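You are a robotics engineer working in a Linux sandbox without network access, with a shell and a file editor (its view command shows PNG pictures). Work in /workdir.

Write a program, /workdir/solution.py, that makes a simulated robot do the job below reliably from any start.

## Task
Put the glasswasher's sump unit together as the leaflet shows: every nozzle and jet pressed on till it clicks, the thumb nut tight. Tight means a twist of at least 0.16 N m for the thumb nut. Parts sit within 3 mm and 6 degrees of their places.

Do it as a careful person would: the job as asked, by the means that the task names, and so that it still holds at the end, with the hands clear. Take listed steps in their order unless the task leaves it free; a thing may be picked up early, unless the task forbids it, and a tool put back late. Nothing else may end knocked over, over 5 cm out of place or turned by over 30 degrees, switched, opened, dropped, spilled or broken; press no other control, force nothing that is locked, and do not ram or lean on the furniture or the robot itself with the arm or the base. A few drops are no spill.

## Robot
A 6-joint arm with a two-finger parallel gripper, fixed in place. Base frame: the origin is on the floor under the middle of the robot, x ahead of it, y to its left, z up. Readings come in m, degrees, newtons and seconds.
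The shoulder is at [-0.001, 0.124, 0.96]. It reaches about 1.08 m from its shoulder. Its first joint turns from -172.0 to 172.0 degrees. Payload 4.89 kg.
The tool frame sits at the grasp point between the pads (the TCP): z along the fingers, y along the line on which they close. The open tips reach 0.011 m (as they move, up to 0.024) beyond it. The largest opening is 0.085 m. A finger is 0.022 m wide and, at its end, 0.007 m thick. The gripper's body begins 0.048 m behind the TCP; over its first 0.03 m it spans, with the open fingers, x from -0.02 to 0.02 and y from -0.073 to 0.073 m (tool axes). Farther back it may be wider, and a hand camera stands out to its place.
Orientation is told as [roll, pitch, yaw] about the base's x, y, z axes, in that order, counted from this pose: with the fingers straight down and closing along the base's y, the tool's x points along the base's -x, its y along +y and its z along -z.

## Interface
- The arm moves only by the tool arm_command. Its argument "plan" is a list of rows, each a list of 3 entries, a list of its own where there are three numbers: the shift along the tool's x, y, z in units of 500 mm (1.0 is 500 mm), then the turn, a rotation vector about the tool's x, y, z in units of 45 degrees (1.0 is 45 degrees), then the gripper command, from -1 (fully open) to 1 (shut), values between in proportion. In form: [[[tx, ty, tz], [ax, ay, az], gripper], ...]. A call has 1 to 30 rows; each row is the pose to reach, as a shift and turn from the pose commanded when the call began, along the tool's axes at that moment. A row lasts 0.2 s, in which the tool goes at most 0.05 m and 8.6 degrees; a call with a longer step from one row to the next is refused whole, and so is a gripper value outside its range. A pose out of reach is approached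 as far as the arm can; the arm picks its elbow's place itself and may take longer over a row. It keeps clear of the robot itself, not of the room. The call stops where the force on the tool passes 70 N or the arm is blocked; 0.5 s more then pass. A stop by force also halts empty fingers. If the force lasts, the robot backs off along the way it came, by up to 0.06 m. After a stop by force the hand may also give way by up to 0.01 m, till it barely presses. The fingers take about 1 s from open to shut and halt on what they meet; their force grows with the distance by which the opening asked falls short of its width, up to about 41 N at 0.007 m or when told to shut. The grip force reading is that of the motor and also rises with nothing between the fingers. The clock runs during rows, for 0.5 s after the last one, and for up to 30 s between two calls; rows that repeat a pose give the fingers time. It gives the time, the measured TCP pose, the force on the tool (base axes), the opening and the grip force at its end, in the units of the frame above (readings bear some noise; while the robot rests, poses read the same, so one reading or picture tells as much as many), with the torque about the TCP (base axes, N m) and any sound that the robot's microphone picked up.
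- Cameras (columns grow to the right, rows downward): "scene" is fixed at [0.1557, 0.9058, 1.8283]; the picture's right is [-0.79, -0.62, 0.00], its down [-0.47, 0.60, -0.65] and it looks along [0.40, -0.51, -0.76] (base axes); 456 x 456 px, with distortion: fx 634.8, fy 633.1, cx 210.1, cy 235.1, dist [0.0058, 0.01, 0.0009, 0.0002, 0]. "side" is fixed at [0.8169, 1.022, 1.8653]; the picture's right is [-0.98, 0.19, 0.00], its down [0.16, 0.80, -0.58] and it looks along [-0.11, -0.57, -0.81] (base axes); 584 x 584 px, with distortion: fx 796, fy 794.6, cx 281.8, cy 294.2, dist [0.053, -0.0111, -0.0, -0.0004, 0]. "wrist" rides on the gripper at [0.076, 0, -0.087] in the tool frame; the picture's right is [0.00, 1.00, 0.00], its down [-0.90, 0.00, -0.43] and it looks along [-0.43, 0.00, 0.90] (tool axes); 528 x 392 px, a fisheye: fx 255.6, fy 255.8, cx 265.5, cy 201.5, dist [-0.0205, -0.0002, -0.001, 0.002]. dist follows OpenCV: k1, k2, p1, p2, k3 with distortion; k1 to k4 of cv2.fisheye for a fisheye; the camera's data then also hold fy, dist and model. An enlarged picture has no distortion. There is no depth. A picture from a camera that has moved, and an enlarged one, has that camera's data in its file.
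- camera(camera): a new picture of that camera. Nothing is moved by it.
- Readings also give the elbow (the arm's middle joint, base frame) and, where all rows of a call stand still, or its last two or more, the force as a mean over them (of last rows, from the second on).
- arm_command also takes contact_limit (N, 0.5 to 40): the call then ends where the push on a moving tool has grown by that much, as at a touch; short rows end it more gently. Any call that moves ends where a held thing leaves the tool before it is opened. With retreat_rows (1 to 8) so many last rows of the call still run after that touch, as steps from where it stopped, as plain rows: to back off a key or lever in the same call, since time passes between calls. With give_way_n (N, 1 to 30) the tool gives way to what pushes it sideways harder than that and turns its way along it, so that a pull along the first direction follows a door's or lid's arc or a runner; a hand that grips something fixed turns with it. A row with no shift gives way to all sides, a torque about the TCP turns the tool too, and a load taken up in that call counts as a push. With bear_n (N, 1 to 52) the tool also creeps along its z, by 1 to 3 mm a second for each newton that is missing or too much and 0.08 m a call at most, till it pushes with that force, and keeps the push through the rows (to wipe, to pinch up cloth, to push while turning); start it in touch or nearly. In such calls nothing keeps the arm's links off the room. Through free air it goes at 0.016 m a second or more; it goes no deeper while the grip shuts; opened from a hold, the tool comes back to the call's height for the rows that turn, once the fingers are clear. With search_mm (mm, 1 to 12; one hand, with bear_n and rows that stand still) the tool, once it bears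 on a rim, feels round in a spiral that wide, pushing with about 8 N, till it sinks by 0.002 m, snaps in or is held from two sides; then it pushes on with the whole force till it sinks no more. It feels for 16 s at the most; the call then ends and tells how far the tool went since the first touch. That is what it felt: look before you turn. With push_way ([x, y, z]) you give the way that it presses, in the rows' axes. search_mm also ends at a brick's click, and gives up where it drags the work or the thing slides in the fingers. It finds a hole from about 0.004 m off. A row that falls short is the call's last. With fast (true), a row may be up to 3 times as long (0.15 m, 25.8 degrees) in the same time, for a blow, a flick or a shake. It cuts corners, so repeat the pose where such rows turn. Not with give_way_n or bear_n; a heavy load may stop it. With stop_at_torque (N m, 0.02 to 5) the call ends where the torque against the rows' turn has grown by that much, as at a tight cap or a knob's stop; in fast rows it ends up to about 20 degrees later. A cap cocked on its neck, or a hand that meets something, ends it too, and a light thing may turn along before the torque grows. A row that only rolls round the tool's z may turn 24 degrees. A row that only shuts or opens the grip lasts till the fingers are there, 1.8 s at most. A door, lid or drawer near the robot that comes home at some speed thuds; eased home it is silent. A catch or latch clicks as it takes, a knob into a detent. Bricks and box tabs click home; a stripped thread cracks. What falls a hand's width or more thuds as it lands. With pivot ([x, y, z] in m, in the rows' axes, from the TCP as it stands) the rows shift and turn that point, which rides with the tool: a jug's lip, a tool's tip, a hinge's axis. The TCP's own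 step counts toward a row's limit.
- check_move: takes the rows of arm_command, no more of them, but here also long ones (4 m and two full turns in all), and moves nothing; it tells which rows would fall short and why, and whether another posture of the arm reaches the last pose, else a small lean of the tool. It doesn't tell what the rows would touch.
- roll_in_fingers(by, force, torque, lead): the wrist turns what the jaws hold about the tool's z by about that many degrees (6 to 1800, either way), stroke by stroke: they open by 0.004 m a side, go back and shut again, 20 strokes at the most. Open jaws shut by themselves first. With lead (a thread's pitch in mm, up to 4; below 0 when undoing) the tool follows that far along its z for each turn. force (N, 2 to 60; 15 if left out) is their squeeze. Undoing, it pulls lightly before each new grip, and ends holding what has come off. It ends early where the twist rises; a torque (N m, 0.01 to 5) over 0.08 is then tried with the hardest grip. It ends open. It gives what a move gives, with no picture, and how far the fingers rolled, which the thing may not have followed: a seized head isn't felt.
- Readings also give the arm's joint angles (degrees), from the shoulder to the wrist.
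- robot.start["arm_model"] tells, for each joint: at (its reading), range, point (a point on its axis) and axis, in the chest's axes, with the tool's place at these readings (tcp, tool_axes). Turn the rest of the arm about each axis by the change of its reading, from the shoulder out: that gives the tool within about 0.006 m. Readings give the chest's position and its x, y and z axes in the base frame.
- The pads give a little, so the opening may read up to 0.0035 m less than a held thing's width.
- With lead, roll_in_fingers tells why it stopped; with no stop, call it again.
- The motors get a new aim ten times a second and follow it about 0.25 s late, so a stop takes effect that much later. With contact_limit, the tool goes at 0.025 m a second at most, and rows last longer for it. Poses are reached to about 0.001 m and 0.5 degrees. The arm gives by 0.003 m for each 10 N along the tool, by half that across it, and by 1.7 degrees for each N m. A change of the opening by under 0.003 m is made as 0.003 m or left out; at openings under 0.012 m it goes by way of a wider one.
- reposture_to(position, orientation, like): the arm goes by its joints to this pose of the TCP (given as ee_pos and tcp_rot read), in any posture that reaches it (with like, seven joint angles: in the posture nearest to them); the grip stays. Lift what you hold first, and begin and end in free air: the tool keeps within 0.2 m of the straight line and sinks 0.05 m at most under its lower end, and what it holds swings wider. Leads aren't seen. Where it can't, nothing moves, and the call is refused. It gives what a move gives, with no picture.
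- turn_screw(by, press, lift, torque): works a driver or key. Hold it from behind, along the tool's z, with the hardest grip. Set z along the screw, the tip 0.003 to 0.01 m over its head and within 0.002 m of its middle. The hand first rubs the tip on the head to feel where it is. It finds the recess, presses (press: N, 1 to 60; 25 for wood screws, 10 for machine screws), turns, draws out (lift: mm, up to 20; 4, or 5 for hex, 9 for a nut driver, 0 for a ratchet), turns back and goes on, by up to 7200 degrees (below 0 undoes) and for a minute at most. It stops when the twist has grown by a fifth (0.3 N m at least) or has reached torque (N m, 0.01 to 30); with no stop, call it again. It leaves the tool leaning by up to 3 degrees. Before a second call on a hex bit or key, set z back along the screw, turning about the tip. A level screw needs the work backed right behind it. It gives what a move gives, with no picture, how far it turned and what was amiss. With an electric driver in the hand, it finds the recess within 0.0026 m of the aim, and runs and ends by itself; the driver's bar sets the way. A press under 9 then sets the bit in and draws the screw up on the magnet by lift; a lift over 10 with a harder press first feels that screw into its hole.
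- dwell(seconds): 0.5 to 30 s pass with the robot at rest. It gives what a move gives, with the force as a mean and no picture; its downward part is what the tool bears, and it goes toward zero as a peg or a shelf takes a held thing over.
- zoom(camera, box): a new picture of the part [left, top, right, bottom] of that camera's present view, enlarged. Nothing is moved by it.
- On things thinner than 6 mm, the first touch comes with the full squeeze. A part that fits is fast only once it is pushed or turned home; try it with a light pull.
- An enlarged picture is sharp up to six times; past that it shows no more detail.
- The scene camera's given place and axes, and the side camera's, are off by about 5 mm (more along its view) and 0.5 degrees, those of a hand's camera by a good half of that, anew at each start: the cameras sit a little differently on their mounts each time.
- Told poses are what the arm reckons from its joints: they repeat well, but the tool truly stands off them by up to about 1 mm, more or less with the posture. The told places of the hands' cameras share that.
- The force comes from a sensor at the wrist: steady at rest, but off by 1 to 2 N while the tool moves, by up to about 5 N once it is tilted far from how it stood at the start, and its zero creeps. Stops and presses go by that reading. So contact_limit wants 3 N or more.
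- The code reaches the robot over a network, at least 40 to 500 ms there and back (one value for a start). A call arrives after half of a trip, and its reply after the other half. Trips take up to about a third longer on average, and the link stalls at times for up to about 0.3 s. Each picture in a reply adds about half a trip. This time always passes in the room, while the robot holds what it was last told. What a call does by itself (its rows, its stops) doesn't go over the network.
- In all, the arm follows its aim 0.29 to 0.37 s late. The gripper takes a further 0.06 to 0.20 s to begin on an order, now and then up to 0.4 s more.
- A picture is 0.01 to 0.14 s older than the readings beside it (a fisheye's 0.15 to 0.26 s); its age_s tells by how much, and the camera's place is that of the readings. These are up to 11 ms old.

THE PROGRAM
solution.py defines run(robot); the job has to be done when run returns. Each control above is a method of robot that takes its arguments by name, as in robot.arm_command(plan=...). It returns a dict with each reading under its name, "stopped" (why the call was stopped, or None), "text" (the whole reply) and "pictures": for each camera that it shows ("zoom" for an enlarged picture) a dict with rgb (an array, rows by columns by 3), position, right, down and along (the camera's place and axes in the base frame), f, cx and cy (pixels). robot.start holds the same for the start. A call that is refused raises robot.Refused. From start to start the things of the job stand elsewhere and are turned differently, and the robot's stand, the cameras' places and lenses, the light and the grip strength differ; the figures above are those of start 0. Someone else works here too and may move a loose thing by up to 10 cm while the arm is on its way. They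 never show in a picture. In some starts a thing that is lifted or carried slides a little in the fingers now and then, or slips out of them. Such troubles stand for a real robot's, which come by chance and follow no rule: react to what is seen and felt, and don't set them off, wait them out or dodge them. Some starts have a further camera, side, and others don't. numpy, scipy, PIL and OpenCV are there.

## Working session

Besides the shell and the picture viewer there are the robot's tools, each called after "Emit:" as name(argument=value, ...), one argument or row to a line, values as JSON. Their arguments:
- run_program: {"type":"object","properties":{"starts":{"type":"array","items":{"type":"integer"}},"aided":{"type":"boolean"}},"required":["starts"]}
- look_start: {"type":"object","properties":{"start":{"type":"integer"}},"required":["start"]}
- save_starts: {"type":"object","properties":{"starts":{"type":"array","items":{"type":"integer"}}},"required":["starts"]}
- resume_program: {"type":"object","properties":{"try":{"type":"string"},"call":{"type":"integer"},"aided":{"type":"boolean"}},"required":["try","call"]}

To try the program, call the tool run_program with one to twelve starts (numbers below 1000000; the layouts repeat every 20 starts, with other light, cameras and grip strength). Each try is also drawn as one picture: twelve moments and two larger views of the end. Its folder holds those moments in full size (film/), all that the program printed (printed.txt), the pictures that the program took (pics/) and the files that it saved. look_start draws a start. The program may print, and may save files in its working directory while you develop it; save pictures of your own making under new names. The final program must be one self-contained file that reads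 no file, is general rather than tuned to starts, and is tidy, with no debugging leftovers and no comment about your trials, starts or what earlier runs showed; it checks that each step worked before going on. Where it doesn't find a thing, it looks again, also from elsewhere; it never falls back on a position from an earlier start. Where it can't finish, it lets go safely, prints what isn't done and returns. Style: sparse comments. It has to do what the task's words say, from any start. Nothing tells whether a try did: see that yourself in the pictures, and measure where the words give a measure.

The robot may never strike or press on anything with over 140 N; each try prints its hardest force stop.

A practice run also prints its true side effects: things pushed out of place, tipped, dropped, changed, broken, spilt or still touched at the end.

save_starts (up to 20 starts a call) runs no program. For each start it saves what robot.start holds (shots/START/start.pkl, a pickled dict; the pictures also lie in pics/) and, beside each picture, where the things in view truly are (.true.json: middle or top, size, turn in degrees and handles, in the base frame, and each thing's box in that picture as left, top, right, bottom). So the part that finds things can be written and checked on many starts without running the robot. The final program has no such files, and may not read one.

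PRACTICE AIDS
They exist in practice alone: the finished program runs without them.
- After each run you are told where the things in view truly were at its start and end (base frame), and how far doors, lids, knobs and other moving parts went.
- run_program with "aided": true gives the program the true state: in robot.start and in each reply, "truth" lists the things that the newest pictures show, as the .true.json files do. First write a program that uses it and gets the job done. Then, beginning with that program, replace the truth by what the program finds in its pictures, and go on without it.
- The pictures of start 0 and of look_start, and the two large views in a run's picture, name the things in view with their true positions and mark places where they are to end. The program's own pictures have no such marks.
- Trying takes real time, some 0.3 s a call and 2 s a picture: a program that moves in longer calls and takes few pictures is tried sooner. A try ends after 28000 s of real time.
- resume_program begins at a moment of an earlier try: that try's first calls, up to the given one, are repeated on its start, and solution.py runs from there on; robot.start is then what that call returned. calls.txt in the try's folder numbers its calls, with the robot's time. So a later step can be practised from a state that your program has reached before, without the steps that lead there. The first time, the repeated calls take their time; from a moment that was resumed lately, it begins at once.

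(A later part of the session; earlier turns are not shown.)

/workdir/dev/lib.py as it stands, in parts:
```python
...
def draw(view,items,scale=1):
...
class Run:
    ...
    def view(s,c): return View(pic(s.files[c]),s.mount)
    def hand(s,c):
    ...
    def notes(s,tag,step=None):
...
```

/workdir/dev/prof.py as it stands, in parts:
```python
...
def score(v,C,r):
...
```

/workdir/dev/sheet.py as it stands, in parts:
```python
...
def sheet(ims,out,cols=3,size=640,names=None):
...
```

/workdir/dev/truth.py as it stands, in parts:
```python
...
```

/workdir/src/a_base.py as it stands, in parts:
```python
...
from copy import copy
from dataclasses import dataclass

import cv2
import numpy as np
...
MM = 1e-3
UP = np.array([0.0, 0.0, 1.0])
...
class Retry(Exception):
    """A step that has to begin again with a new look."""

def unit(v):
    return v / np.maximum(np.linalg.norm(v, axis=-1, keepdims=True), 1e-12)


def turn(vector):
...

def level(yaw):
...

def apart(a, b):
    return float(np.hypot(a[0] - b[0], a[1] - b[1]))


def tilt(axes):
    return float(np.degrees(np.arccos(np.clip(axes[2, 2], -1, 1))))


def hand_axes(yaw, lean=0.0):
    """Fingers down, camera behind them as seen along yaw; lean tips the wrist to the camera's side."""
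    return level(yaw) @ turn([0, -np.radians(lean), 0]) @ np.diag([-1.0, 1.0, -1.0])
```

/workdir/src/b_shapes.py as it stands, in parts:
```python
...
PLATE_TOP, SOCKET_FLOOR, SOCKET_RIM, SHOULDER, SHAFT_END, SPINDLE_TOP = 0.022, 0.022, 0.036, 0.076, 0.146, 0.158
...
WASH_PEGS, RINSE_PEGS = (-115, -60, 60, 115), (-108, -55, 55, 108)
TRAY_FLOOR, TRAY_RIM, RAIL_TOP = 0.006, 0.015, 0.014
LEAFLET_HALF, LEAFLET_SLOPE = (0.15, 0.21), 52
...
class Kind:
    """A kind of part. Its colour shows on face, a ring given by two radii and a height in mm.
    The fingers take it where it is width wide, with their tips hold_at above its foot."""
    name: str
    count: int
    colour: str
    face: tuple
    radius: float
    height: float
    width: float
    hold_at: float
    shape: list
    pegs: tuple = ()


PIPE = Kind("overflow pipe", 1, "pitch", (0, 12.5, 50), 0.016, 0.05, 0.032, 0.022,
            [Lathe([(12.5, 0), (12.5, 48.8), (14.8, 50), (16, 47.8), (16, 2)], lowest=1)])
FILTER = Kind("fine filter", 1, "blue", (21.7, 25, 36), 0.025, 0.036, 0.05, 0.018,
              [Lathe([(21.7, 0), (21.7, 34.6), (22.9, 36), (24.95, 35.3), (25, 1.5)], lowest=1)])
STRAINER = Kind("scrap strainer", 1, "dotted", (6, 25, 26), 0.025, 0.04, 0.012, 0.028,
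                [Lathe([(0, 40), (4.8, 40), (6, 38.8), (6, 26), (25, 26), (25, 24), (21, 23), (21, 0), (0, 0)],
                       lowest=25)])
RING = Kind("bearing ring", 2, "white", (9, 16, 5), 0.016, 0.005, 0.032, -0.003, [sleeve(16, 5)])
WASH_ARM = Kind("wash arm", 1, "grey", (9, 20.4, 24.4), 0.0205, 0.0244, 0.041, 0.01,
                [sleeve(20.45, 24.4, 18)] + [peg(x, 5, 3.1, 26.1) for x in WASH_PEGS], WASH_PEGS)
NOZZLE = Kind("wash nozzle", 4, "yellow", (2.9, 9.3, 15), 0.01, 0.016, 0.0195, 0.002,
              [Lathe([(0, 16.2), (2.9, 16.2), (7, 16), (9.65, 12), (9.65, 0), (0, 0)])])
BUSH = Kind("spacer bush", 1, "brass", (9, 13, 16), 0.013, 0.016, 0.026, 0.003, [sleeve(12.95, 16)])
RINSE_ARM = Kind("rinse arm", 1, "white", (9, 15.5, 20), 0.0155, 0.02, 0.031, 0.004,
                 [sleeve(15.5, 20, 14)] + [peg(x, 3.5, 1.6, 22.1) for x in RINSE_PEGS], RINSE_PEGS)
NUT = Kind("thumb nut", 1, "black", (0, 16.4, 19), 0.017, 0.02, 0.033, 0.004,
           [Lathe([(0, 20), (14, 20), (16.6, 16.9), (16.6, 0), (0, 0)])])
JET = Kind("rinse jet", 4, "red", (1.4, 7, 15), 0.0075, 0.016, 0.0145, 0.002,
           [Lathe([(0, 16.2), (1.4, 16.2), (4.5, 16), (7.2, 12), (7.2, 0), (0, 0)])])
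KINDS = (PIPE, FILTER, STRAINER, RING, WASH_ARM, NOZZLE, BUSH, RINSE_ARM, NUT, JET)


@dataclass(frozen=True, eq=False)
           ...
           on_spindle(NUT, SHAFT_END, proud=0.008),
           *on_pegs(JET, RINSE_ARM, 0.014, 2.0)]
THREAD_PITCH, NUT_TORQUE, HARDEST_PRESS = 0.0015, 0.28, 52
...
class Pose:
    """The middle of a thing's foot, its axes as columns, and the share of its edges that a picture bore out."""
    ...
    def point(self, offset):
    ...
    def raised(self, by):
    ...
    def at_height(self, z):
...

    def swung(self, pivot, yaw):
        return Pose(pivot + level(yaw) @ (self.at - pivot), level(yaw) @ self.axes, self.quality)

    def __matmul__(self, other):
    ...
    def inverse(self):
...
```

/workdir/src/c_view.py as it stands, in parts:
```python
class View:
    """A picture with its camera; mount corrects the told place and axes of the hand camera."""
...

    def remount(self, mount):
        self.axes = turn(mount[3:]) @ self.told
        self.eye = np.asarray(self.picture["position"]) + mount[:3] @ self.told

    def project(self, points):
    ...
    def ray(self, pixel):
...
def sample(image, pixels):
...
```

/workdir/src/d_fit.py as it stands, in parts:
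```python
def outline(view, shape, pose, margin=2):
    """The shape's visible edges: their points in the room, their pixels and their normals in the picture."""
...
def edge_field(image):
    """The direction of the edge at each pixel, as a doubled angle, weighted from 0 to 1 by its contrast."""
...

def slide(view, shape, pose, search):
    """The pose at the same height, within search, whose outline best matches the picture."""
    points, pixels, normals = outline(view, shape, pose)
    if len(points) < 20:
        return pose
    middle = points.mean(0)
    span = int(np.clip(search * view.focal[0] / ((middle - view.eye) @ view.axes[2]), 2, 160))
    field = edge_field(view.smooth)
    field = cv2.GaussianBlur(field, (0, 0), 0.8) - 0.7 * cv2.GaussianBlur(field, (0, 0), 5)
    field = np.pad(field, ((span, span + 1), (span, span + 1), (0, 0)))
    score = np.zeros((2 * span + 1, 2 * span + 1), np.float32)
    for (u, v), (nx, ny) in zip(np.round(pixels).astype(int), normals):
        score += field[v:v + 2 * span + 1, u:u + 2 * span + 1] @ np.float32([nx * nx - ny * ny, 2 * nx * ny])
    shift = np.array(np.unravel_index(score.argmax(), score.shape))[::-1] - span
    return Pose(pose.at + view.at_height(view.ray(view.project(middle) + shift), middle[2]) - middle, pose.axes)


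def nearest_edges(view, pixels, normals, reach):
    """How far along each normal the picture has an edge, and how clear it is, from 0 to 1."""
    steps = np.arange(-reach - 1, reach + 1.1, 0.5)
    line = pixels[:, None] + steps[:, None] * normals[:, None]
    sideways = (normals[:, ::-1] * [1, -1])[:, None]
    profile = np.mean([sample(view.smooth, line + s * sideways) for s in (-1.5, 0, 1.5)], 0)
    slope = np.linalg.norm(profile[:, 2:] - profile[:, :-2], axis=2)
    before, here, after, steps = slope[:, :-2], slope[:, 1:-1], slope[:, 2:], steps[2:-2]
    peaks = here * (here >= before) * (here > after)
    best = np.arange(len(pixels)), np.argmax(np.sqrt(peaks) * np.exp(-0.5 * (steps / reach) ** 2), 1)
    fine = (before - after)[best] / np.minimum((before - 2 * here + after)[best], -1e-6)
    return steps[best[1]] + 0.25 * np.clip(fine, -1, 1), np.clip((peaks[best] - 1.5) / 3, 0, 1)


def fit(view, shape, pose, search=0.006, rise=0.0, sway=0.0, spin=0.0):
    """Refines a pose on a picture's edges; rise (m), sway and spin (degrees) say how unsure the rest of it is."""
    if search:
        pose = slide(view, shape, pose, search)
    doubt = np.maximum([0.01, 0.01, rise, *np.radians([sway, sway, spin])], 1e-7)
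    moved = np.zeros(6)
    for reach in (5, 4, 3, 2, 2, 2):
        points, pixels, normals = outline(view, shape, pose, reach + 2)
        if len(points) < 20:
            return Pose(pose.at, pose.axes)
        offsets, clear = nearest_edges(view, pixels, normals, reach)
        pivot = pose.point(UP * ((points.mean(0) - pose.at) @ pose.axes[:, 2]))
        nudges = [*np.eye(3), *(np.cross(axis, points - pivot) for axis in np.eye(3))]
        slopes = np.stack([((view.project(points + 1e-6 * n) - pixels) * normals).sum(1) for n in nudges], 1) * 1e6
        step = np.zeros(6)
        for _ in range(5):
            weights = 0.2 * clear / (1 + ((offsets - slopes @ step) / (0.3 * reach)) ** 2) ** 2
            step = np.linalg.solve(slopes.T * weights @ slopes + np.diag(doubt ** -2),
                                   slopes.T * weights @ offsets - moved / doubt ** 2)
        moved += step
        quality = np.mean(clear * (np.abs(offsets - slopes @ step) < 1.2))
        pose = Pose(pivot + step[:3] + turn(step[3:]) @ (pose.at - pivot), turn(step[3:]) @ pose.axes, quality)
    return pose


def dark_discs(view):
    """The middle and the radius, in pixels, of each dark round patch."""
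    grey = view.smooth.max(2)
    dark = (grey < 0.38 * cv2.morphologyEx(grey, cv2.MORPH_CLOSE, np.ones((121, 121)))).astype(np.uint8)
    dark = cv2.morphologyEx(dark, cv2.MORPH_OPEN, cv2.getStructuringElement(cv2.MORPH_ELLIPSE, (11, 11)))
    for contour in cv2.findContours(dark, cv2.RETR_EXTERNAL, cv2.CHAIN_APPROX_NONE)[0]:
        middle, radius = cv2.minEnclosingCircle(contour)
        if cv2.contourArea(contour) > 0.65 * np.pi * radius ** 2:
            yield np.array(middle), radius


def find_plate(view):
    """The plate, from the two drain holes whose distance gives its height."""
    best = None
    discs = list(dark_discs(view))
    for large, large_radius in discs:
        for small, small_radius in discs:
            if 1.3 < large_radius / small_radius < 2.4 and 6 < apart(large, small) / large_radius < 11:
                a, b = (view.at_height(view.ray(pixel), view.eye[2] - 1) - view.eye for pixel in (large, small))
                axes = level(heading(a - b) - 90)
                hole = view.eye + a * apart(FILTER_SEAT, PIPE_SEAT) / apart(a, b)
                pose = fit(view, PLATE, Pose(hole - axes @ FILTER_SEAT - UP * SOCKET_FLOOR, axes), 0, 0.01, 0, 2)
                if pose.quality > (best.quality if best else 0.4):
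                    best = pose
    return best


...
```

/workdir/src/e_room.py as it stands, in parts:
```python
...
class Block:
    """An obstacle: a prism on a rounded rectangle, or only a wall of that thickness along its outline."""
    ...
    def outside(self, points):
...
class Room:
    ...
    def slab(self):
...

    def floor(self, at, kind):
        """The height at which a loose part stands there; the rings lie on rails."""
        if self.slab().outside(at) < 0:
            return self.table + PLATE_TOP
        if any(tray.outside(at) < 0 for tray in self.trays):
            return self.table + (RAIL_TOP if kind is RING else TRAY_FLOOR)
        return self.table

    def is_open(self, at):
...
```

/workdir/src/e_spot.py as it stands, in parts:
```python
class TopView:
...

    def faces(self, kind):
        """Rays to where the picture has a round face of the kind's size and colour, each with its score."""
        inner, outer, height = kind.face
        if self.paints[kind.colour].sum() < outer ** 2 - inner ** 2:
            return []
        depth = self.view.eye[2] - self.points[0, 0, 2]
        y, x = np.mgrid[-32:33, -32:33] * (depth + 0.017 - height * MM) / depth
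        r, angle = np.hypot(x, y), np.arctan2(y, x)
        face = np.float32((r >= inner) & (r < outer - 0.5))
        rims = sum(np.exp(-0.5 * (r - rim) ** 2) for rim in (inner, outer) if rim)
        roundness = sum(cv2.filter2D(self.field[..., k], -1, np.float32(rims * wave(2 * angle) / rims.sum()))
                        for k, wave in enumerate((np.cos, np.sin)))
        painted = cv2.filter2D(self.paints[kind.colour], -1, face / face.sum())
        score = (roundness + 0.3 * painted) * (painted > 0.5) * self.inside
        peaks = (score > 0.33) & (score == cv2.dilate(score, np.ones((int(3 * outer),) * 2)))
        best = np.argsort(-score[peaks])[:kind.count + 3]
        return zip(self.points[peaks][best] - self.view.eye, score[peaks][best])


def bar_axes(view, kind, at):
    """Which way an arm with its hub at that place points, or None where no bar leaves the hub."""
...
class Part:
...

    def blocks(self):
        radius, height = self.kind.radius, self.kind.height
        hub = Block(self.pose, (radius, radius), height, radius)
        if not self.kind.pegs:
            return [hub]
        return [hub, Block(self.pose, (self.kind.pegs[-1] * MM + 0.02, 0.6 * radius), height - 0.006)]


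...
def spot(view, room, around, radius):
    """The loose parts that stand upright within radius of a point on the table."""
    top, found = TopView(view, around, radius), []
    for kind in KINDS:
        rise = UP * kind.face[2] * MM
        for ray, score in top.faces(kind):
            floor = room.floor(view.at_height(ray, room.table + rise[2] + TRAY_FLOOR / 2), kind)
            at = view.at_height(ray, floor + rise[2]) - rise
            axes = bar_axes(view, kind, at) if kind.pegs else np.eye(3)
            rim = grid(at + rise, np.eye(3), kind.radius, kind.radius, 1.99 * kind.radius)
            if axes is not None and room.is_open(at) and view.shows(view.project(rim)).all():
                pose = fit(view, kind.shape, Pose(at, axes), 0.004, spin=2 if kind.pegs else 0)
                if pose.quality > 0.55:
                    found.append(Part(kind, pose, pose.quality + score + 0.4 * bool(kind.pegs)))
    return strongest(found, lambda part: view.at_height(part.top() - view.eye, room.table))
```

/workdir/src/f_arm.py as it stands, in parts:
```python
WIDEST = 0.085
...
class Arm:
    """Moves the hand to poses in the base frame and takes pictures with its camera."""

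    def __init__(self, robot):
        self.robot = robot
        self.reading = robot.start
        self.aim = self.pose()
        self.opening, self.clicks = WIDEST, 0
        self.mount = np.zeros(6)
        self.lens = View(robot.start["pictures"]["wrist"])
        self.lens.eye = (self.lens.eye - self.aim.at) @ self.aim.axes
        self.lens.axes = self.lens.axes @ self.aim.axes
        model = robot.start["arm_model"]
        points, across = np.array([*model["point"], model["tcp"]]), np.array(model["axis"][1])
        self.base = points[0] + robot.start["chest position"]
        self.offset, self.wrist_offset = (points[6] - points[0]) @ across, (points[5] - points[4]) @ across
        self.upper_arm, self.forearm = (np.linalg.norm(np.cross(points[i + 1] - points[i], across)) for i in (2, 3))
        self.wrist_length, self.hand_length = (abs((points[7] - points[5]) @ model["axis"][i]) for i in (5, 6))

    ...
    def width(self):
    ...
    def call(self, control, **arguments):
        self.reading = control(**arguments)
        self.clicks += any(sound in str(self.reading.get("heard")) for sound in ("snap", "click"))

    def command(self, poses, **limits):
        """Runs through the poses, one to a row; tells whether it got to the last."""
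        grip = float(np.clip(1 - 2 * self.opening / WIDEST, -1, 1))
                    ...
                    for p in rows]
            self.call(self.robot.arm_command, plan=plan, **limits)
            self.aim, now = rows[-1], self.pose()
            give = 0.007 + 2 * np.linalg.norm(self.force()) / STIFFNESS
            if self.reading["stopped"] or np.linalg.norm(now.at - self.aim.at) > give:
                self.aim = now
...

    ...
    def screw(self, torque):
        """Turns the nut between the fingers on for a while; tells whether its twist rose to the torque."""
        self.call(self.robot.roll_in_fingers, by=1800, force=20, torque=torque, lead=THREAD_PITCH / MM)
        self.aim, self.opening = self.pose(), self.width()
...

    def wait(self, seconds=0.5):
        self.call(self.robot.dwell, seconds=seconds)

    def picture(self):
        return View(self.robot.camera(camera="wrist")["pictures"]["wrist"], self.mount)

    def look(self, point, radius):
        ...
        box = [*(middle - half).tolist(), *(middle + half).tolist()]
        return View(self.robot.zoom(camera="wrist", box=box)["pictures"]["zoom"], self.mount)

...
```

```bash
cd /workdir && python3 - <<'E'
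import re
p='src/a_base.py'; s=open(p).read()
s=s.replace("from dataclasses import dataclass\n","from dataclasses import dataclass\nfrom functools import cached_property\n")
s=s.replace('''def hand_axes(''','''def angle(a, b):
    return float(np.degrees(np.arccos(np.clip(unit(a) @ unit(b), -1, 1))))


def hand_axes(''').replace('''def tilt(axes):
    return float(np.degrees(np.arccos(np.clip(axes[2, 2], -1, 1))))


''','').replace('''def hand_axes(''','''def tilt(axes):
    return angle(axes[:, 2], UP)


def hand_axes(''')
open(p,'w').write(s)
p='src/c_view.py'; s=open(p).read()
s=s.replace('''    def remount(self''','''    @cached_property
    def edges(self):
        field = edge_field(self.smooth)
        return cv2.GaussianBlur(field, (0, 0), 0.8) - 0.7 * cv2.GaussianBlur(field, (0, 0), 5)

    def remount(self''')
open(p,'w').write(s)
p='src/e_spot.py'; s=open(p).read()
s=s.replace("r, angle = np.hypot","r, bearing = np.hypot").replace("wave(2 * angle)","wave(2 * bearing)")
open(p,'w').write(s)
p='src/b_shapes.py'; s=open(p).read()
s=s.replace('''    def swung(self, pivot, yaw):
        return Pose(pivot + level(yaw) @ (self.at - pivot), level(yaw) @ self.axes, self.quality)
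''','''    def turned(self, pivot, rotation, shift=0.0):
        return Pose(pivot + rotation @ (self.at - pivot) + shift, rotation @ self.axes, self.quality)

    def swung(self, pivot, yaw):
        return self.turned(pivot, level(yaw))
''')
open(p,'w').write(s)
p='src/d_fit.py'; s=open(p).read()
s=s.replace('''    if len(points) < 20:
        return pose
''','''    if len(points) < 20:
        return Pose(pose.at, pose.axes)
''').replace('''    field = edge_field(view.smooth)
    field = cv2.GaussianBlur(field, (0, 0), 0.8) - 0.7 * cv2.GaussianBlur(field, (0, 0), 5)
    field = np.pad(field,''','''    field = np.pad(view.edges,''').replace('''    return Pose(pose.at + view.at_height(view.ray(view.project(middle) + shift), middle[2]) - middle, pose.axes)
''','''    at = pose.at + view.at_height(view.ray(view.project(middle) + shift), middle[2]) - middle
    return Pose(at, pose.axes, score.max() / len(points))
''').replace('''        quality = np.mean(clear * (np.abs(offsets - slopes @ step) < 1.2))
        pose = Pose(pivot + step[:3] + turn(step[3:]) @ (pose.at - pivot), turn(step[3:]) @ pose.axes, quality)
    return pose
''','''        pose = pose.turned(pivot, turn(step[3:]), step[:3])
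        pose.quality = np.mean(clear * (np.abs(offsets - slopes @ step) < 1.2))
    return pose


def best(poses):
    return max(poses, key=lambda pose: pose.quality)


def best_fit(view, shape, guesses, search, **doubts):
    """The best fit from several guesses."""
    rough = sorted((slide(view, shape, guess, search) for guess in guesses), key=lambda pose: -pose.quality)
    return best(fit(view, shape, pose, 0, **doubts) for pose in rough[:10])


def fit_bar(view, shape, pose, rise):
    """Fits an arm whose pose is only roughly known; its hub and pegs are first sought one by one."""
    tops = np.array([lathe.origin + UP * lathe.profile[:, 1].max() for lathe in shape])
    doubt = np.array([0.01, 0.01, rise, 0.01, 0.2, 0.2])
    for search in (0.02, 0.008, 0.003):
        pieces = [fit(view, [lathe], pose, search) for lathe in shape]
        pixels = view.project(np.array([piece.point(top) for piece, top in zip(pieces, tops)]))
        weights = np.array([[max(piece.quality - 0.25, 0)] for piece in pieces])

        def moved(x):
            return pose.turned(pose.point(tops[0]), turn(pose.axes @ x[3:]), x[:3])

        def misfit(x):
            return np.r_[x / doubt, (weights * (view.project(moved(x).point(tops)) - pixels)).ravel()]

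        pose = moved(least_squares(misfit, np.zeros(6), loss="cauchy", x_scale=doubt).x)
    return fit(view, shape, pose, 0, rise, 2, 2)
''').replace('''    best = None
    discs''','''    plates = []
    discs''').replace('''                if pose.quality > (best.quality if best else 0.4):
                    best = pose
    return best
''','''                plates += [pose] * bool(pose.quality > 0.4)
    return best(plates) if plates else None
''')
open(p,'w').write(s)
E
grep -n "best" src/d_fit.py src/e_*.py | cut -c1-110
cat > dev/t.py <<'E'
from lib import *
import time
ims=[]
for d in (40,44,46,48,49):
  r=Run(f'021_start{d}')
  for K in (WASH_ARM,RINSE_ARM):
    N=list(r.notes('held',K.name))
    for n in N:
        c=n[0]; v=N[0][2]; view=r.view(c); h=r.hand(c)
        g0=Pose((v[0]-v[1])/1000,np.diag([-1.,1,-1]))
        def show(s):
            p=h.inverse()@s; return f"{s.quality:.2f} {((p.point(UP*.012)-g0.point(UP*.012))*1000).round(1)} {Rotation.from_matrix(p.axes@g0.axes.T).as_rotvec(degrees=True).round(1)}"
        s=fit_bar(view,K.shape,h@g0,0.004)
        rng=np.random.default_rng(0); ok=0
        for k in range(20):
            g=s.turned(h.at,turn(h.axes@(np.radians([0,9,6])*rng.uniform(-1,1,3))),UP*rng.uniform(0,0.005))
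            t=fit_bar(view,K.shape,g,0.004); ok+=np.linalg.norm(t.at-s.at)<0.0012 and angle(t.axes[:,0],s.axes[:,0])<1.5
        print(d,K.name,show(s),ok)
        if len(ims)<4: ims.append(draw(view,[(K.shape,s)],2)[100:900,328:728][::-1,::-1].copy())
cv2.imwrite('dev/a.png',np.hstack(ims)[...,::-1])
E
python3 dev/t.py
```

```text
src/d_fit.py:21:    """The pose at the same height, within search, whose outline best matches the picture."""
src/d_fit.py:45:    best = np.arange(len(pixels)), np.argmax(np.sqrt(peaks) * np.exp(-0.5 * (steps / reach) **
src/d_fit.py:46:    fine = (before - after)[best] / np.minimum((before - 2 * here + after)[best], -1e-6)
src/d_fit.py:47:    return steps[best[1]] + 0.25 * np.clip(fine, -1, 1), np.clip((peaks[best] - 1.5) / 3, 0, 1
src/d_fit.py:75:def best(poses):
src/d_fit.py:79:def best_fit(view, shape, guesses, search, **doubts):
src/d_fit.py:80:    """The best fit from several guesses."""
src/d_fit.py:82:    return best(fit(view, shape, pose, 0, **doubts) for pose in rough[:10])
src/d_fit.py:127:    return best(plates) if plates else None
src/e_room.py:4:    best, places, green = 0, None, None
src/e_room.py:10:        if agreement > best:
src/e_room.py:11:            best, places, green = agreement, points, votes > 0
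src/e_room.py:12:    if best < 0.15:
src/e_room.py:98:    best = Pose(place.at, place.axes, -np.inf)
src/e_room.py:108:        if score.max() > best.quality:
src/e_room.py:109:            best = Pose(feet[score.argmax(), 0], axes, score.max())
src/e_room.py:110:    return [Block(best.shifted([LEAFLET_HALF[0], 0, 0]), LEAFLET_HALF, 0.005)] if best.quali
src/e_spot.py:45:        best = np.argsort(-score[peaks])[:kind.count + 3]
src/e_spot.py:46:        return zip(self.points[peaks][best] - self.view.eye, score[peaks][best])
src/e_spot.py:81:    """Of the parts that claim the same position, the ones that are seen best."""
40 wash arm 0.64 [-1.1 -0.3  6.4] [-0.1 -0.9 -0.8] 11
40 wash arm 0.82 [ 2.3 -0.2  4.3] [ 0.2 12.  -0.9] 1
44 wash arm 0.69 [ 0.3 -0.   2.7] [-0.2  0.5 -4.4] 7
44 rinse arm 0.71 [ 0.3  0.2 -0.2] [ 0.   0.  -0.1] 12
46 wash arm 0.69 [-0.8 -0.1  0.8] [-0.2 -1.  -0.1] 16
46 rinse arm 0.70 [-0.2 -0.4  0.6] [ 0.2 -0.4 -0.3] 7
48 wash arm 0.69 [-0.6 -0.2  0.7] [ 0.  -0.9 -0.3] 20
48 rinse arm 0.69 [0.2 0.1 0. ] [ 0.  -0.3  0.1] 12
49 wash arm 0.72 [ 0.  -0.1  0.3] [-0.5 -0.6 -0.3] 20
```

```bash
cd /workdir && python3 - <<'E'
p='src/d_fit.py'; s=open(p).read()
a=s.index('def slide('); b=s.index('def nearest_edges')
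s=s[:a]+'''def matches(view, shape, pose, search):
    """How well the outline matches the picture for each shift, in pixels, up to about search."""
    points, pixels, normals = outline(view, shape, pose)
    if len(points) < 20:
        return np.zeros((1, 1), np.float32), pose.at
    middle = points.mean(0)
    span = int(np.clip(search * view.focal[0] / ((middle - view.eye) @ view.axes[2]), 2, 160))
    field = np.pad(view.edges, ((span, span + 1), (span, span + 1), (0, 0)))
    score = np.zeros((2 * span + 1, 2 * span + 1), np.float32)
    for (u, v), (nx, ny) in zip(np.round(pixels).astype(int), normals):
        score += field[v:v + 2 * span + 1, u:u + 2 * span + 1] @ np.float32([nx * nx - ny * ny, 2 * nx * ny])
    return score / len(points), middle


def slide(view, shape, pose, search):
    """The pose at the same height, within search, whose outline best matches the picture."""
    score, middle = matches(view, shape, pose, search)
    shift = np.array(np.unravel_index(score.argmax(), score.shape))[::-1] - len(score) // 2
    at = pose.at + view.at_height(view.ray(view.project(middle) + shift), middle[2]) - middle
    return Pose(at, pose.axes, score.max())


'''+s[b:]
s=s.replace('''    best = np.arange(len(pixels))''','''    nearest = np.arange(len(pixels))''').replace("[best]","[nearest]").replace("steps[best[1]]","steps[nearest[1]]")
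a=s.index('def fit_bar('); b=s.index('def dark_discs')
s=s[:a]+'''def fit_bar(view, shape, pose, rise):
    """Fits an arm that may be tipped, turned, and up to rise higher or lower: first its hub, then its pegs."""
    tops = [lathe.origin + UP * lathe.profile[:, 1].max() for lathe in shape]
    pitch, yaw = np.radians(np.mgrid[-16:16:0.7, -12:12:0.3].reshape(2, -1))
    turns = turn(np.c_[0 * yaw, pitch, yaw] @ pose.axes.T)
    found = []
    for _ in range(2):
        pose = best_fit(view, shape[:1], [pose.raised(z) for z in np.linspace(-rise, rise, 7)], 0.012 + rise / 2, sway=4)
        hub = pose.point(tops[0])
        shifts = np.arange(-rise, rise, 0.0007)[:, None] * (hub - view.eye) / (hub - view.eye)[2]
        score = 0
        for lathe, top in zip(shape[1:], pose.point(tops[1:])):
            peg_score, _ = matches(view, [lathe], pose, 0.04)
            pixels = view.project(hub + shifts[:, None] + turns @ (top - hub)) - view.project(top)
            score = score + sample(peg_score, pixels + len(peg_score) // 2)
        for k in np.argsort(-score.max(1))[:4]:
            found.append(fit(view, shape, pose.turned(hub, turns[score[k].argmax()], shifts[k]), 0, 0.003, 2, 2))
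        pose = best(found)
    return pose


'''+s[b:]
open(p,'w').write(s)
p='src/e_room.py'; s=open(p).read()
s=s.replace("best, places, green","most, places, green").replace("agreement > best","agreement > most").replace("if best < 0.15","if most < 0.15")
s=s.replace("best = Pose","sheet = Pose").replace("best.quality","sheet.quality").replace("best.shifted","sheet.shifted")
open(p,'w').write(s)
E
sed -i 's/0\.004)/0.012)/g; s/range(20)/range(10)/' dev/t.py; time python3 dev/t.py
```

```text
40 wash arm 0.65 [-1.1 -0.3  6.5] [-0.2 -0.9 -0.8] 7
40 wash arm 0.86 [ 0.3 -0.2  6.2] [ 0.2  9.3 -0.9] 10
44 wash arm 0.74 [-0.2  0.1  3.1] [-0.4 -0.7 -4.5] 10
44 rinse arm 0.71 [ 0.2  0.1 -0. ] [ 0.  -0.1 -0. ] 10
46 wash arm 0.69 [-0.9 -0.   0.9] [-0.4 -1.  -0.1] 10
46 rinse arm 0.70 [-0.1 -0.5  0.6] [ 0.5 -0.4 -0.4] 10
48 wash arm 0.70 [-0.6 -0.2  0.7] [-0.1 -0.8 -0.3] 10
48 rinse arm 0.70 [ 0.3  0.1 -0.1] [-0.4 -0.2  0.1] 10
49 wash arm 0.74 [ 0.1 -0.   0.2] [-0.7 -0.5 -0.3] 10
real	1m11.252s
user	1m9.504s
sys	0m2.394s
```

```bash
cd /workdir && cat > dev/t_held.py <<'E'
from lib import *
import collections
D=collections.defaultdict(list); ims=collections.defaultdict(list)
for d in sys.argv[1:]:
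  r=Run(d)
  for K in KINDS:
    if K.pegs: continue
    for c,_,v,l in r.notes('held',K.name):
        view=r.view(c); h=r.hand(c)
        if tilt(-h.axes)>3: continue
        g0=Pose((v[0]-v[1])/1000,np.diag([-1.,1,-1])); g=h@g0
        s0=fit(view,K.shape,g,0.002,sway=1)
        gs=[g.turned(g.point(UP*K.height),turn(h.axes[:,1]*np.radians(p)),UP*z) for p in (-9,-3,3,9) for z in (-0.0045,-0.0015,0.0015,0.0045)]
        s=best_fit(view,K.shape,gs,0.008,rise=0.003,sway=5)
        p=h.inverse()@s; p0=h.inverse()@s0
        D[K.name].append(f"{s0.quality:.2f}/{s.quality:.2f} x0={(p0.at-g0.at)[0]*1000:.1f} dx={(p.at-p0.at)[0]*1000:.1f} dz={(p.at-p0.at)[2]*1000:.1f} t={tilt(-p.axes):.0f}")
        ims[K.name].append(draw(view,[(K.shape,s0)])[::-1,::-1].copy())
for k,L in D.items(): print(k,'; '.join(L))
sheet([i[110:420,110:420] for i in ims['wash nozzle'][2:14:3]+ims['rinse jet'][0:8:2]],'dev/a.png',4,390,['']*8)
E
python3 dev/t_held.py 021_start4{0,4,6,8,9}
```

```text
fine filter 0.43/0.86 x0=-0.9 dx=0.5 dz=-5.7 t=0; 0.78/0.76 x0=-0.9 dx=-0.3 dz=0.2 t=1; 0.86/0.87 x0=0.4 dx=-0.0 dz=0.0 t=0; 0.90/0.82 x0=-0.0 dx=0.2 dz=-0.2 t=0; 0.61/0.60 x0=-1.3 dx=1.5 dz=-1.0 t=1
scrap strainer 0.67/0.67 x0=-0.4 dx=0.2 dz=-0.3 t=0; 0.63/0.70 x0=-0.7 dx=0.5 dz=-0.6 t=0; 0.70/0.70 x0=-0.1 dx=-0.2 dz=0.3 t=0
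bearing ring 0.75/0.76 x0=0.5 dx=-0.1 dz=0.1 t=0; 0.79/0.79 x0=-0.6 dx=0.6 dz=-0.8 t=0; 0.82/0.82 x0=-0.5 dx=0.1 dz=-0.1 t=0; 0.73/0.73 x0=-0.2 dx=0.3 dz=-0.4 t=0; 0.73/0.74 x0=-0.1 dx=-0.0 dz=0.1 t=0; 0.75/0.82 x0=1.4 dx=-0.7 dz=0.9 t=0; 0.80/0.81 x0=0.2 dx=-0.0 dz=0.0 t=0; 0.78/0.77 x0=-0.6 dx=0.5 dz=-0.6 t=0
wash nozzle 0.75/0.75 x0=-0.0 dx=0.1 dz=-0.2 t=0; 0.66/0.67 x0=0.2 dx=-0.1 dz=0.2 t=0; 0.78/0.79 x0=0.2 dx=0.0 dz=-0.0 t=0; 0.67/0.67 x0=0.5 dx=-0.1 dz=0.2 t=0; 0.33/0.64 x0=-2.4 dx=3.0 dz=-3.3 t=1; 0.65/0.66 x0=0.3 dx=-0.0 dz=0.0 t=0; 0.76/0.75 x0=-0.4 dx=0.1 dz=-0.2 t=0; 0.67/0.73 x0=0.2 dx=0.4 dz=-0.5 t=0; 0.61/0.72 x0=-0.3 dx=0.4 dz=-0.7 t=1; 0.71/0.73 x0=0.2 dx=-0.1 dz=0.2 t=0; 0.74/0.72 x0=-0.2 dx=0.2 dz=-0.3 t=0; 0.33/0.65 x0=-2.3 dx=2.4 dz=-4.1 t=2; 0.69/0.70 x0=-0.8 dx=0.2 dz=-0.3 t=0; 0.65/0.67 x0=0.0 dx=-0.1 dz=0.1 t=0; 0.60/0.67 x0=-0.0 dx=0.3 dz=-0.4 t=1; 0.70/0.72 x0=0.3 dx=-0.0 dz=0.0 t=0; 0.57/0.71 x0=0.1 dx=0.5 dz=-0.8 t=0; 0.72/0.71 x0=0.2 dx=0.0 dz=-0.0 t=0; 0.52/0.68 x0=-0.3 dx=0.8 dz=-1.0 t=0; 0.62/0.71 x0=0.8 dx=0.5 dz=-0.8 t=0; 0.56/0.63 x0=-0.0 dx=0.6 dz=-0.8 t=1; 0.52/0.75 x0=-0.5 dx=0.6 dz=-1.1 t=0
spacer bush 0.67/0.82 x0=-0.4 dx=0.7 dz=-0.8 t=0; 0.84/0.81 x0=-0.4 dx=0.4 dz=-0.5 t=0; 0.85/0.87 x0=-0.3 dx=0.3 dz=-0.4 t=1
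thumb nut 0.59/0.56 x0=0.3 dx=-0.1 dz=0.2 t=0; 0.55/0.55 x0=-0.1 dx=-0.0 dz=0.1 t=0; 0.48/0.60 x0=-0.2 dx=0.6 dz=-0.6 t=0
rinse jet 0.64/0.67 x0=-0.6 dx=0.4 dz=-0.7 t=1; 0.65/0.68 x0=-0.5 dx=0.1 dz=-0.3 t=0; 0.68/0.70 x0=-0.2 dx=0.4 dz=-0.4 t=0; 0.62/0.67 x0=0.0 dx=0.2 dz=-0.3 t=0; 0.70/0.72 x0=-0.4 dx=0.0 dz=-0.0 t=0; 0.56/0.56 x0=0.0 dx=0.0 dz=-0.2 t=1; 0.67/0.69 x0=0.3 dx=0.5 dz=-0.6 t=1; 0.68/0.69 x0=0.0 dx=-0.0 dz=0.0 t=0; 0.60/0.57 x0=-0.2 dx=0.1 dz=-0.2 t=1; 0.70/0.72 x0=0.0 dx=-0.1 dz=0.2 t=1
overflow pipe 0.43/0.52 x0=-1.5 dx=1.3 dz=0.7 t=1
```

View /workdir/dev/a.png

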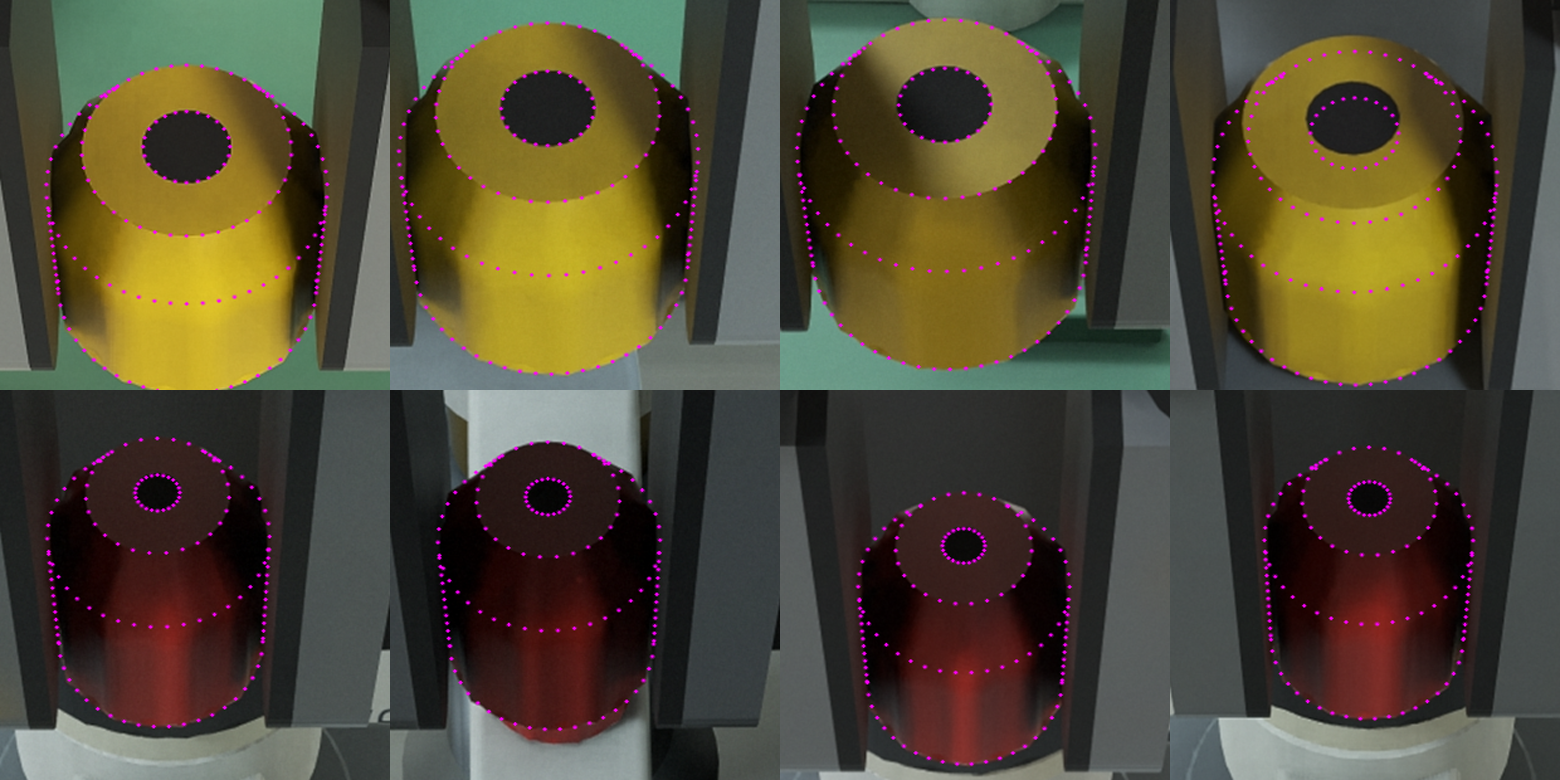

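```bash
cd /workdir && cat > dev/t_press.py <<'E'
from lib import *
for d in sys.argv[1:]:
    r=Run(d); cur=None; out=[]
    for l in r.L:
        if l.startswith('# ----'): cur=l[7:]; on=False
        if cur not in ('rinse jet','wash nozzle'): continue
        v=re.findall(r'\[[^]]*\]',l)
        if l.startswith('# held'): held=np.array(eval(v[0]))
        if l.startswith('# seat'): hub=np.array(eval(v[0])); on=True; out=[]
        if l.startswith('# clicked'):
            print(d[-2:],cur[:5],round(rad),' '.join(out)); on=False
        if on and l[0]!='#' and len(v)>2:
            p=np.array(eval(v[0])); F=eval(v[2])[2]; rad=apart(p,hub)
            top=hub[2]+(22 if 'jet' in cur else 26)
            if F>3 or 'snap' in l: out.append(f"F{F:.0f}:{top-(p[2]-held[2])-np.radians(4.5)*(rad-2)*(0.81+F/72):.1f}"+'*'*('snap' in l))
E
python3 dev/t_press.py 021_start4{4,6,8,0}
```

```text
44 wash  63 F12:1.8 F18:2.0 F20:3.3 F26:4.4 F30:5.1 F26:9.7*
44 wash  63 F14:1.3 F18:1.5 F22:2.8 F27:3.0 F23:8.7* F3:9.3
44 wash  117 F4:1.0 F13:3.4 F17:3.6 F15:8.0* F4:8.5
44 wash  119 F4:-0.0 F13:1.7 F18:1.8 F20:3.0 F26:3.3 F24:7.5* F3:8.2
44 rinse 56 F14:7.0 F16:8.1*
44 rinse 57 F13:6.9 F18:7.0 F24:7.1 F27:8.1* F4:8.2
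44 rinse 108 F6:6.2 F14:8.5* F4:8.2
44 rinse 109 F6:6.4 F15:7.7 F18:8.7* F4:8.4
46 wash  63 F12:3.7 F16:4.4 F16:8.1* F4:8.5
46 wash  62 F11:1.4 F17:1.7 F21:2.9 F26:3.3 F29:4.6 F29:7.9 F34:8.1 F41:7.9 F48:7.6 F52:7.4 F4:9.3
46 wash  62 F11:1.4 F17:1.7 F21:2.9 F26:3.3 F29:4.6 F29:7.9 F34:8.1 F41:7.9 F48:7.6 F52:7.4 F4:9.3
46 wash  117 F4:0.4 F13:1.8 F19:2.1 F22:3.4 F24:4.4 F25:7.7 F27:8.9* F5:10.0
46 wash  117 F3:0.7 F12:2.8 F14:4.4 F19:4.5 F17:8.6* F4:8.8
46 rinse 56 F13:6.6 F18:7.2 F21:8.1*
46 rinse 57 F11:6.9 F17:7.3 F22:7.5 F26:8.3* F3:8.3
48 wash  62 F12:1.7 F16:2.0 F19:3.6 F24:3.7 F22:8.1* F4:8.9
48 wash  62 F9:2.4 F12:8.1*
48 wash  118 F11:1.0 F16:1.4 F20:1.3 F24:2.3 F27:2.9 F30:4.4 F27:9.3* F6:10.1
48 wash  117 F11:2.3 F13:3.7 F17:4.2 F14:8.6* F3:8.6
48 rinse 55 F12:6.6 F16:7.4* F4:7.3
48 rinse 58 F10:7.0 F20:8.3* F3:8.1
48 rinse 109 F6:6.3 F15:7.8 F20:7.9 F25:8.2 F29:8.8 F30:11.1* F8:10.6
48 rinse 109 F5:6.8 F13:8.5 F16:9.2* F5:8.7
40 wash  63 F13:1.8 F17:2.0 F21:3.2 F26:3.4 F22:9.1*
40 wash  62 F12:1.8 F16:2.0 F19:3.2 F24:3.3 F22:8.7*
40 wash  118 F3:0.9 F12:2.3 F15:3.8 F19:4.4 F17:8.1* F5:8.2
40 wash  118 F4:0.4 F16:0.4 F20:0.3 F25:0.3 F30:0.3 F30:4.0 F8:3.9
```

```bash
cd /workdir && cp -r src dev/src_v1 && python3 - <<'E'
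def sub(p,*pairs):
    s=open(p).read()
    for a,b in pairs:
        assert s.count(a)==1,(p,a,s.count(a))
        s=s.replace(a,b)
    open(p,'w').write(s)
sub('src/a_base.py',('''def apart(a, b):''','''def off_line(point, origin, way):
    return float(np.linalg.norm(np.cross(point - origin, unit(way))))


def apart(a, b):'''))
sub('src/b_shapes.py',
('''KINDS = (PIPE, FILTER, STRAINER, RING, WASH_ARM, NOZZLE, BUSH, RINSE_ARM, NUT, JET)
''','''KINDS = (PIPE, FILTER, STRAINER, RING, WASH_ARM, NOZZLE, BUSH, RINSE_ARM, NUT, JET)
EITHER_WAY_UP = (PIPE, FILTER, RING, BUSH)
'''),
('''    pegs: tuple = ()
''','''    pegs: tuple = ()

    def span(self):
        """The radius of the ball that holds the part."""
        return self.pegs[-1] * MM + 0.02 if self.pegs else np.hypot(self.radius, self.height / 2)
'''),
("0.014, 2.0)]","0.014, 4.2)]"),
("(9.65, 12), (9.65, 0), (0, 0)]","(9.65, 12), (9.65, 0), (5.5, 0), (0, 0)]"),
("(7.2, 12), (7.2, 0), (0, 0)]","(7.2, 12), (7.2, 0), (4, 0), (0, 0)]"),
("(16.6, 0), (0, 0)]","(16.6, 0), (5.5, 0), (0, 0)]"))
sub('src/e_room.py',
('''    def floor(self, at, kind):
        """The height at which a loose part stands there; the rings lie on rails."""
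        if self.slab().outside(at) < 0:
            return self.table + PLATE_TOP
        if any(tray.outside(at) < 0 for tray in self.trays):
            return self.table + (RAIL_TOP if kind is RING else TRAY_FLOOR)
        return self.table
''','''    def floor(self, at):
        if self.slab().outside(at) < 0:
            return self.table + PLATE_TOP
        return self.table + TRAY_FLOOR * any(tray.outside(at) < 0 for tray in self.trays)

    def landing(self, view, ray, height):
        """The spot on the plate, a tray or the table over which the ray passes at that height."""
        for floor in self.table + np.array([PLATE_TOP, TRAY_FLOOR, 0]):
            at = view.at_height(ray, floor + height) - UP * height
            if self.floor(at) >= floor:
                return at
'''))
sub('src/b_shapes.py',("TRAY_FLOOR, TRAY_RIM, RAIL_TOP = 0.006, 0.015, 0.014","TRAY_FLOOR, TRAY_RIM, RAIL_HEIGHT = 0.006, 0.015, 0.008"))
sub('src/e_spot.py',
('''    def faces(self, kind):''','''    def faces(self, kind, least):'''),("(score > 0.33)","(score > least)"),
('''        best = np.argsort(-score[peaks])[:kind.count + 3]
        return zip(self.points[peaks][best] - self.view.eye, score[peaks][best])''','''        order = np.argsort(-score[peaks])
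        return list(zip(self.points[peaks][order] - self.view.eye, score[peaks][order]))'''),
('''    def blocks(self):
        radius, height = self.kind.radius, self.kind.height
        hub = Block(self.pose, (radius, radius), height, radius)
        if not self.kind.pegs:
            return [hub]
        return [hub, Block(self.pose, (self.kind.pegs[-1] * MM + 0.02, 0.6 * radius), height - 0.006)]
''','''    def middle(self):
        return self.pose.point(UP * self.kind.height / 2)

    def bottom(self):
        """The point under the middle that is level with the lowest one."""
        slant = np.radians(tilt(self.pose.axes))
        return self.middle() - UP * (self.kind.height / 2 * abs(np.cos(slant)) + self.kind.radius * np.sin(slant))

    def stands(self):
        return tilt(self.pose.axes) < 35

    def blocks(self):
        radius, height, span = self.kind.radius, self.kind.height, self.kind.span()
        hub = Block(self.pose, (radius, radius), height, radius)
        return [hub, Block(self.pose, (span, 0.6 * radius), height - 0.006)] if self.kind.pegs else [hub]

    def obstacles(self):
        span = self.kind.span()
        return self.blocks() if self.stands() else [Block(Pose(self.middle(), np.eye(3)), (span, span), span, span)]
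'''),
('''        for ray, score in top.faces(kind):
            floor = room.floor(view.at_height(ray, room.table + rise[2] + TRAY_FLOOR / 2), kind)
            at = view.at_height(ray, floor + rise[2]) - rise
''','''        rail = RAIL_HEIGHT * (kind is RING)
        for ray, score in top.faces(kind, 0.33)[:kind.count + 3]:
            at = room.landing(view, ray, rail + rise[2]) + UP * rail
'''))
open('src/e_spot.py','a').write('''

def recognise(view, room, kind, at):
    """The best fitting pose of a part near that point, however it has come to rest."""
    if kind.pegs:
        foot = slide(view, kind.shape[:1], Pose(at - UP * kind.height / 2, np.eye(3)), 0.015).at
        axes = bar_axes(view, kind, foot)
        return Pose(foot, np.eye(3)) if axes is None else fit_bar(view, kind.shape, Pose(foot, axes), 0.03)
    guesses = []
    for slant in (0, 20, 45, 70, 90) + (110, 135, 160, 180) * (kind not in EITHER_WAY_UP):
        for yaw in np.linspace(0, 360, 1 + int(23 * np.sin(np.radians(slant))), endpoint=False):
            part = Part(kind, Pose(np.zeros(3), level(yaw) @ turn([0, np.radians(slant), 0])))
            for rail in (0, RAIL_HEIGHT) if slant == 0 else (0,):
                under = room.landing(view, at - view.eye, rail + (part.middle() - part.bottom())[2])
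                guesses.append(Pose(under + UP * rail - part.bottom(), part.pose.axes))
    return best_fit(view, kind.shape, guesses, 0.012, rise=0.002, sway=10)


''')
sub('src/f_arm.py',
("        self.opening, self.clicks = WIDEST, 0\n","        self.opening, self.clicks, self.held = WIDEST, 0, None\n"),
('''    """Moves the hand to poses in the base frame and takes pictures with its camera."""''','''    """Moves the hand to poses in the base frame and takes pictures with its camera; held is posed in tool axes."""'''),
('''        self.reading = control(**arguments)
        self.clicks += any(sound in str(self.reading.get("heard")) for sound in ("snap", "click"))
''','''        try:
            reply = control(**arguments)
        except self.robot.Refused as refusal:
            raise Retry(f"the robot refused: {refusal}") from refusal
        self.clicks += any(sound in str(reply.get("heard")) for sound in ("snap", "click"))
        return reply
'''),
('''            self.call(self.robot.arm_command, plan=plan, **limits)
''','''            self.reading = self.call(self.robot.arm_command, plan=plan, **limits)
'''),
('''            if self.reading["stopped"] or''','''            if self.held and self.width() < 0.003:
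                kind, self.held, self.aim = self.held.kind, None, now
                raise Slipped(f"the {kind.name} slipped out of the fingers")
            if self.reading["stopped"] or'''),
('''        self.call(self.robot.roll_in''','''        self.reading = self.call(self.robot.roll_in'''),
('''    def wait(self, seconds=0.5):
        self.call(self.robot.dwell, seconds=seconds)

    def picture(self):
        return View(self.robot.camera(camera="wrist")["pictures"]["wrist"], self.mount)
''','''    def picture(self, camera):
        return self.call(self.robot.camera, camera=camera)["pictures"][camera]
'''),
('''View(self.robot.zoom(camera="wrist", box=box)[''','''View(self.call(self.robot.zoom, camera="wrist", box=box)['''))
sub('src/a_base.py',('''def unit(v):''','''class Slipped(Retry):
    """The held part is gone."""


def unit(v):'''))
E
cat > dev/edit.py <<'E'
def sub(p,*pairs):
    s=open(p).read()
    for a,b in pairs:
        assert s.count(a)==1,(p,a,s.count(a))
        s=s.replace(a,b)
    open(p,'w').write(s)
def between(p,a,b,new):
    s=open(p).read(); i=s.index(a); j=s.index(b,i) if b else len(s)
    open(p,'w').write(s[:i]+new+s[j:])
E
grep -n "roll_in" runs/021_start48/log.txt | cut -c1-600; grep -A3 "nut proud" runs/021_start48/log.txt | cut -c1-150;  grep -B8 "roll_in" runs/021_start48/log.txt | grep left
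```

```text
400:298 roll_in_fingers by=1800 force=20 torque=0.28 lead=1.5 t=559 [685.5, -402.6, 898.6] [-0.7, -0.2, 164.9] F [-0.5, -0.8, 0.8] M [0.14, -0.05, 0.02] w=49.1 | mean force: [-0.4, -0.55, 0.74] fingers rolled: 1050.0 strokes: 7
401:299 roll_in_fingers by=1800 force=20 torque=0.28 lead=1.5 t=626 [684.5, -402.3, 896.4] [0.1, 0.2, 164.5] F [0.0, -0.8, 0.7] M [0.15, 0.02, 0.04] w=49.1 | mean force: [0.56, -0.92, 0.64] fingers rolled: 900.0 strokes: 6
402:300 roll_in_fingers by=1800 force=20 torque=0.28 lead=1.5 t=662 [686.0, -403.1, 896.3] [0.2, -0.1, -54.5] F [0.0, -0.1, 0.8] M [0.02, 0.01, 0.03] w=49.6 | mean force: [-0.12, -0.02, 0.84] fingers rolled: 203.0 strokes: 4 stopped: the twist at the wrist rose to the torque asked for
# nut proud -0.5
306 mv plan=2 t=672 [685.3, -402.7, 929.9] [0.2, -0.1, -54.5] F [0.5, -0.8, 0.7] M [0.15, 0.11, 0.03] w=0.0 | joints allow a turn about the tool's z o
307 zoom
# done q=0.38 at=[685.7, -402.8, 866.2] d=[0.4, -0.1, 0.1] r=[0.0, 0.0, 0.0]
# left 9.3
```

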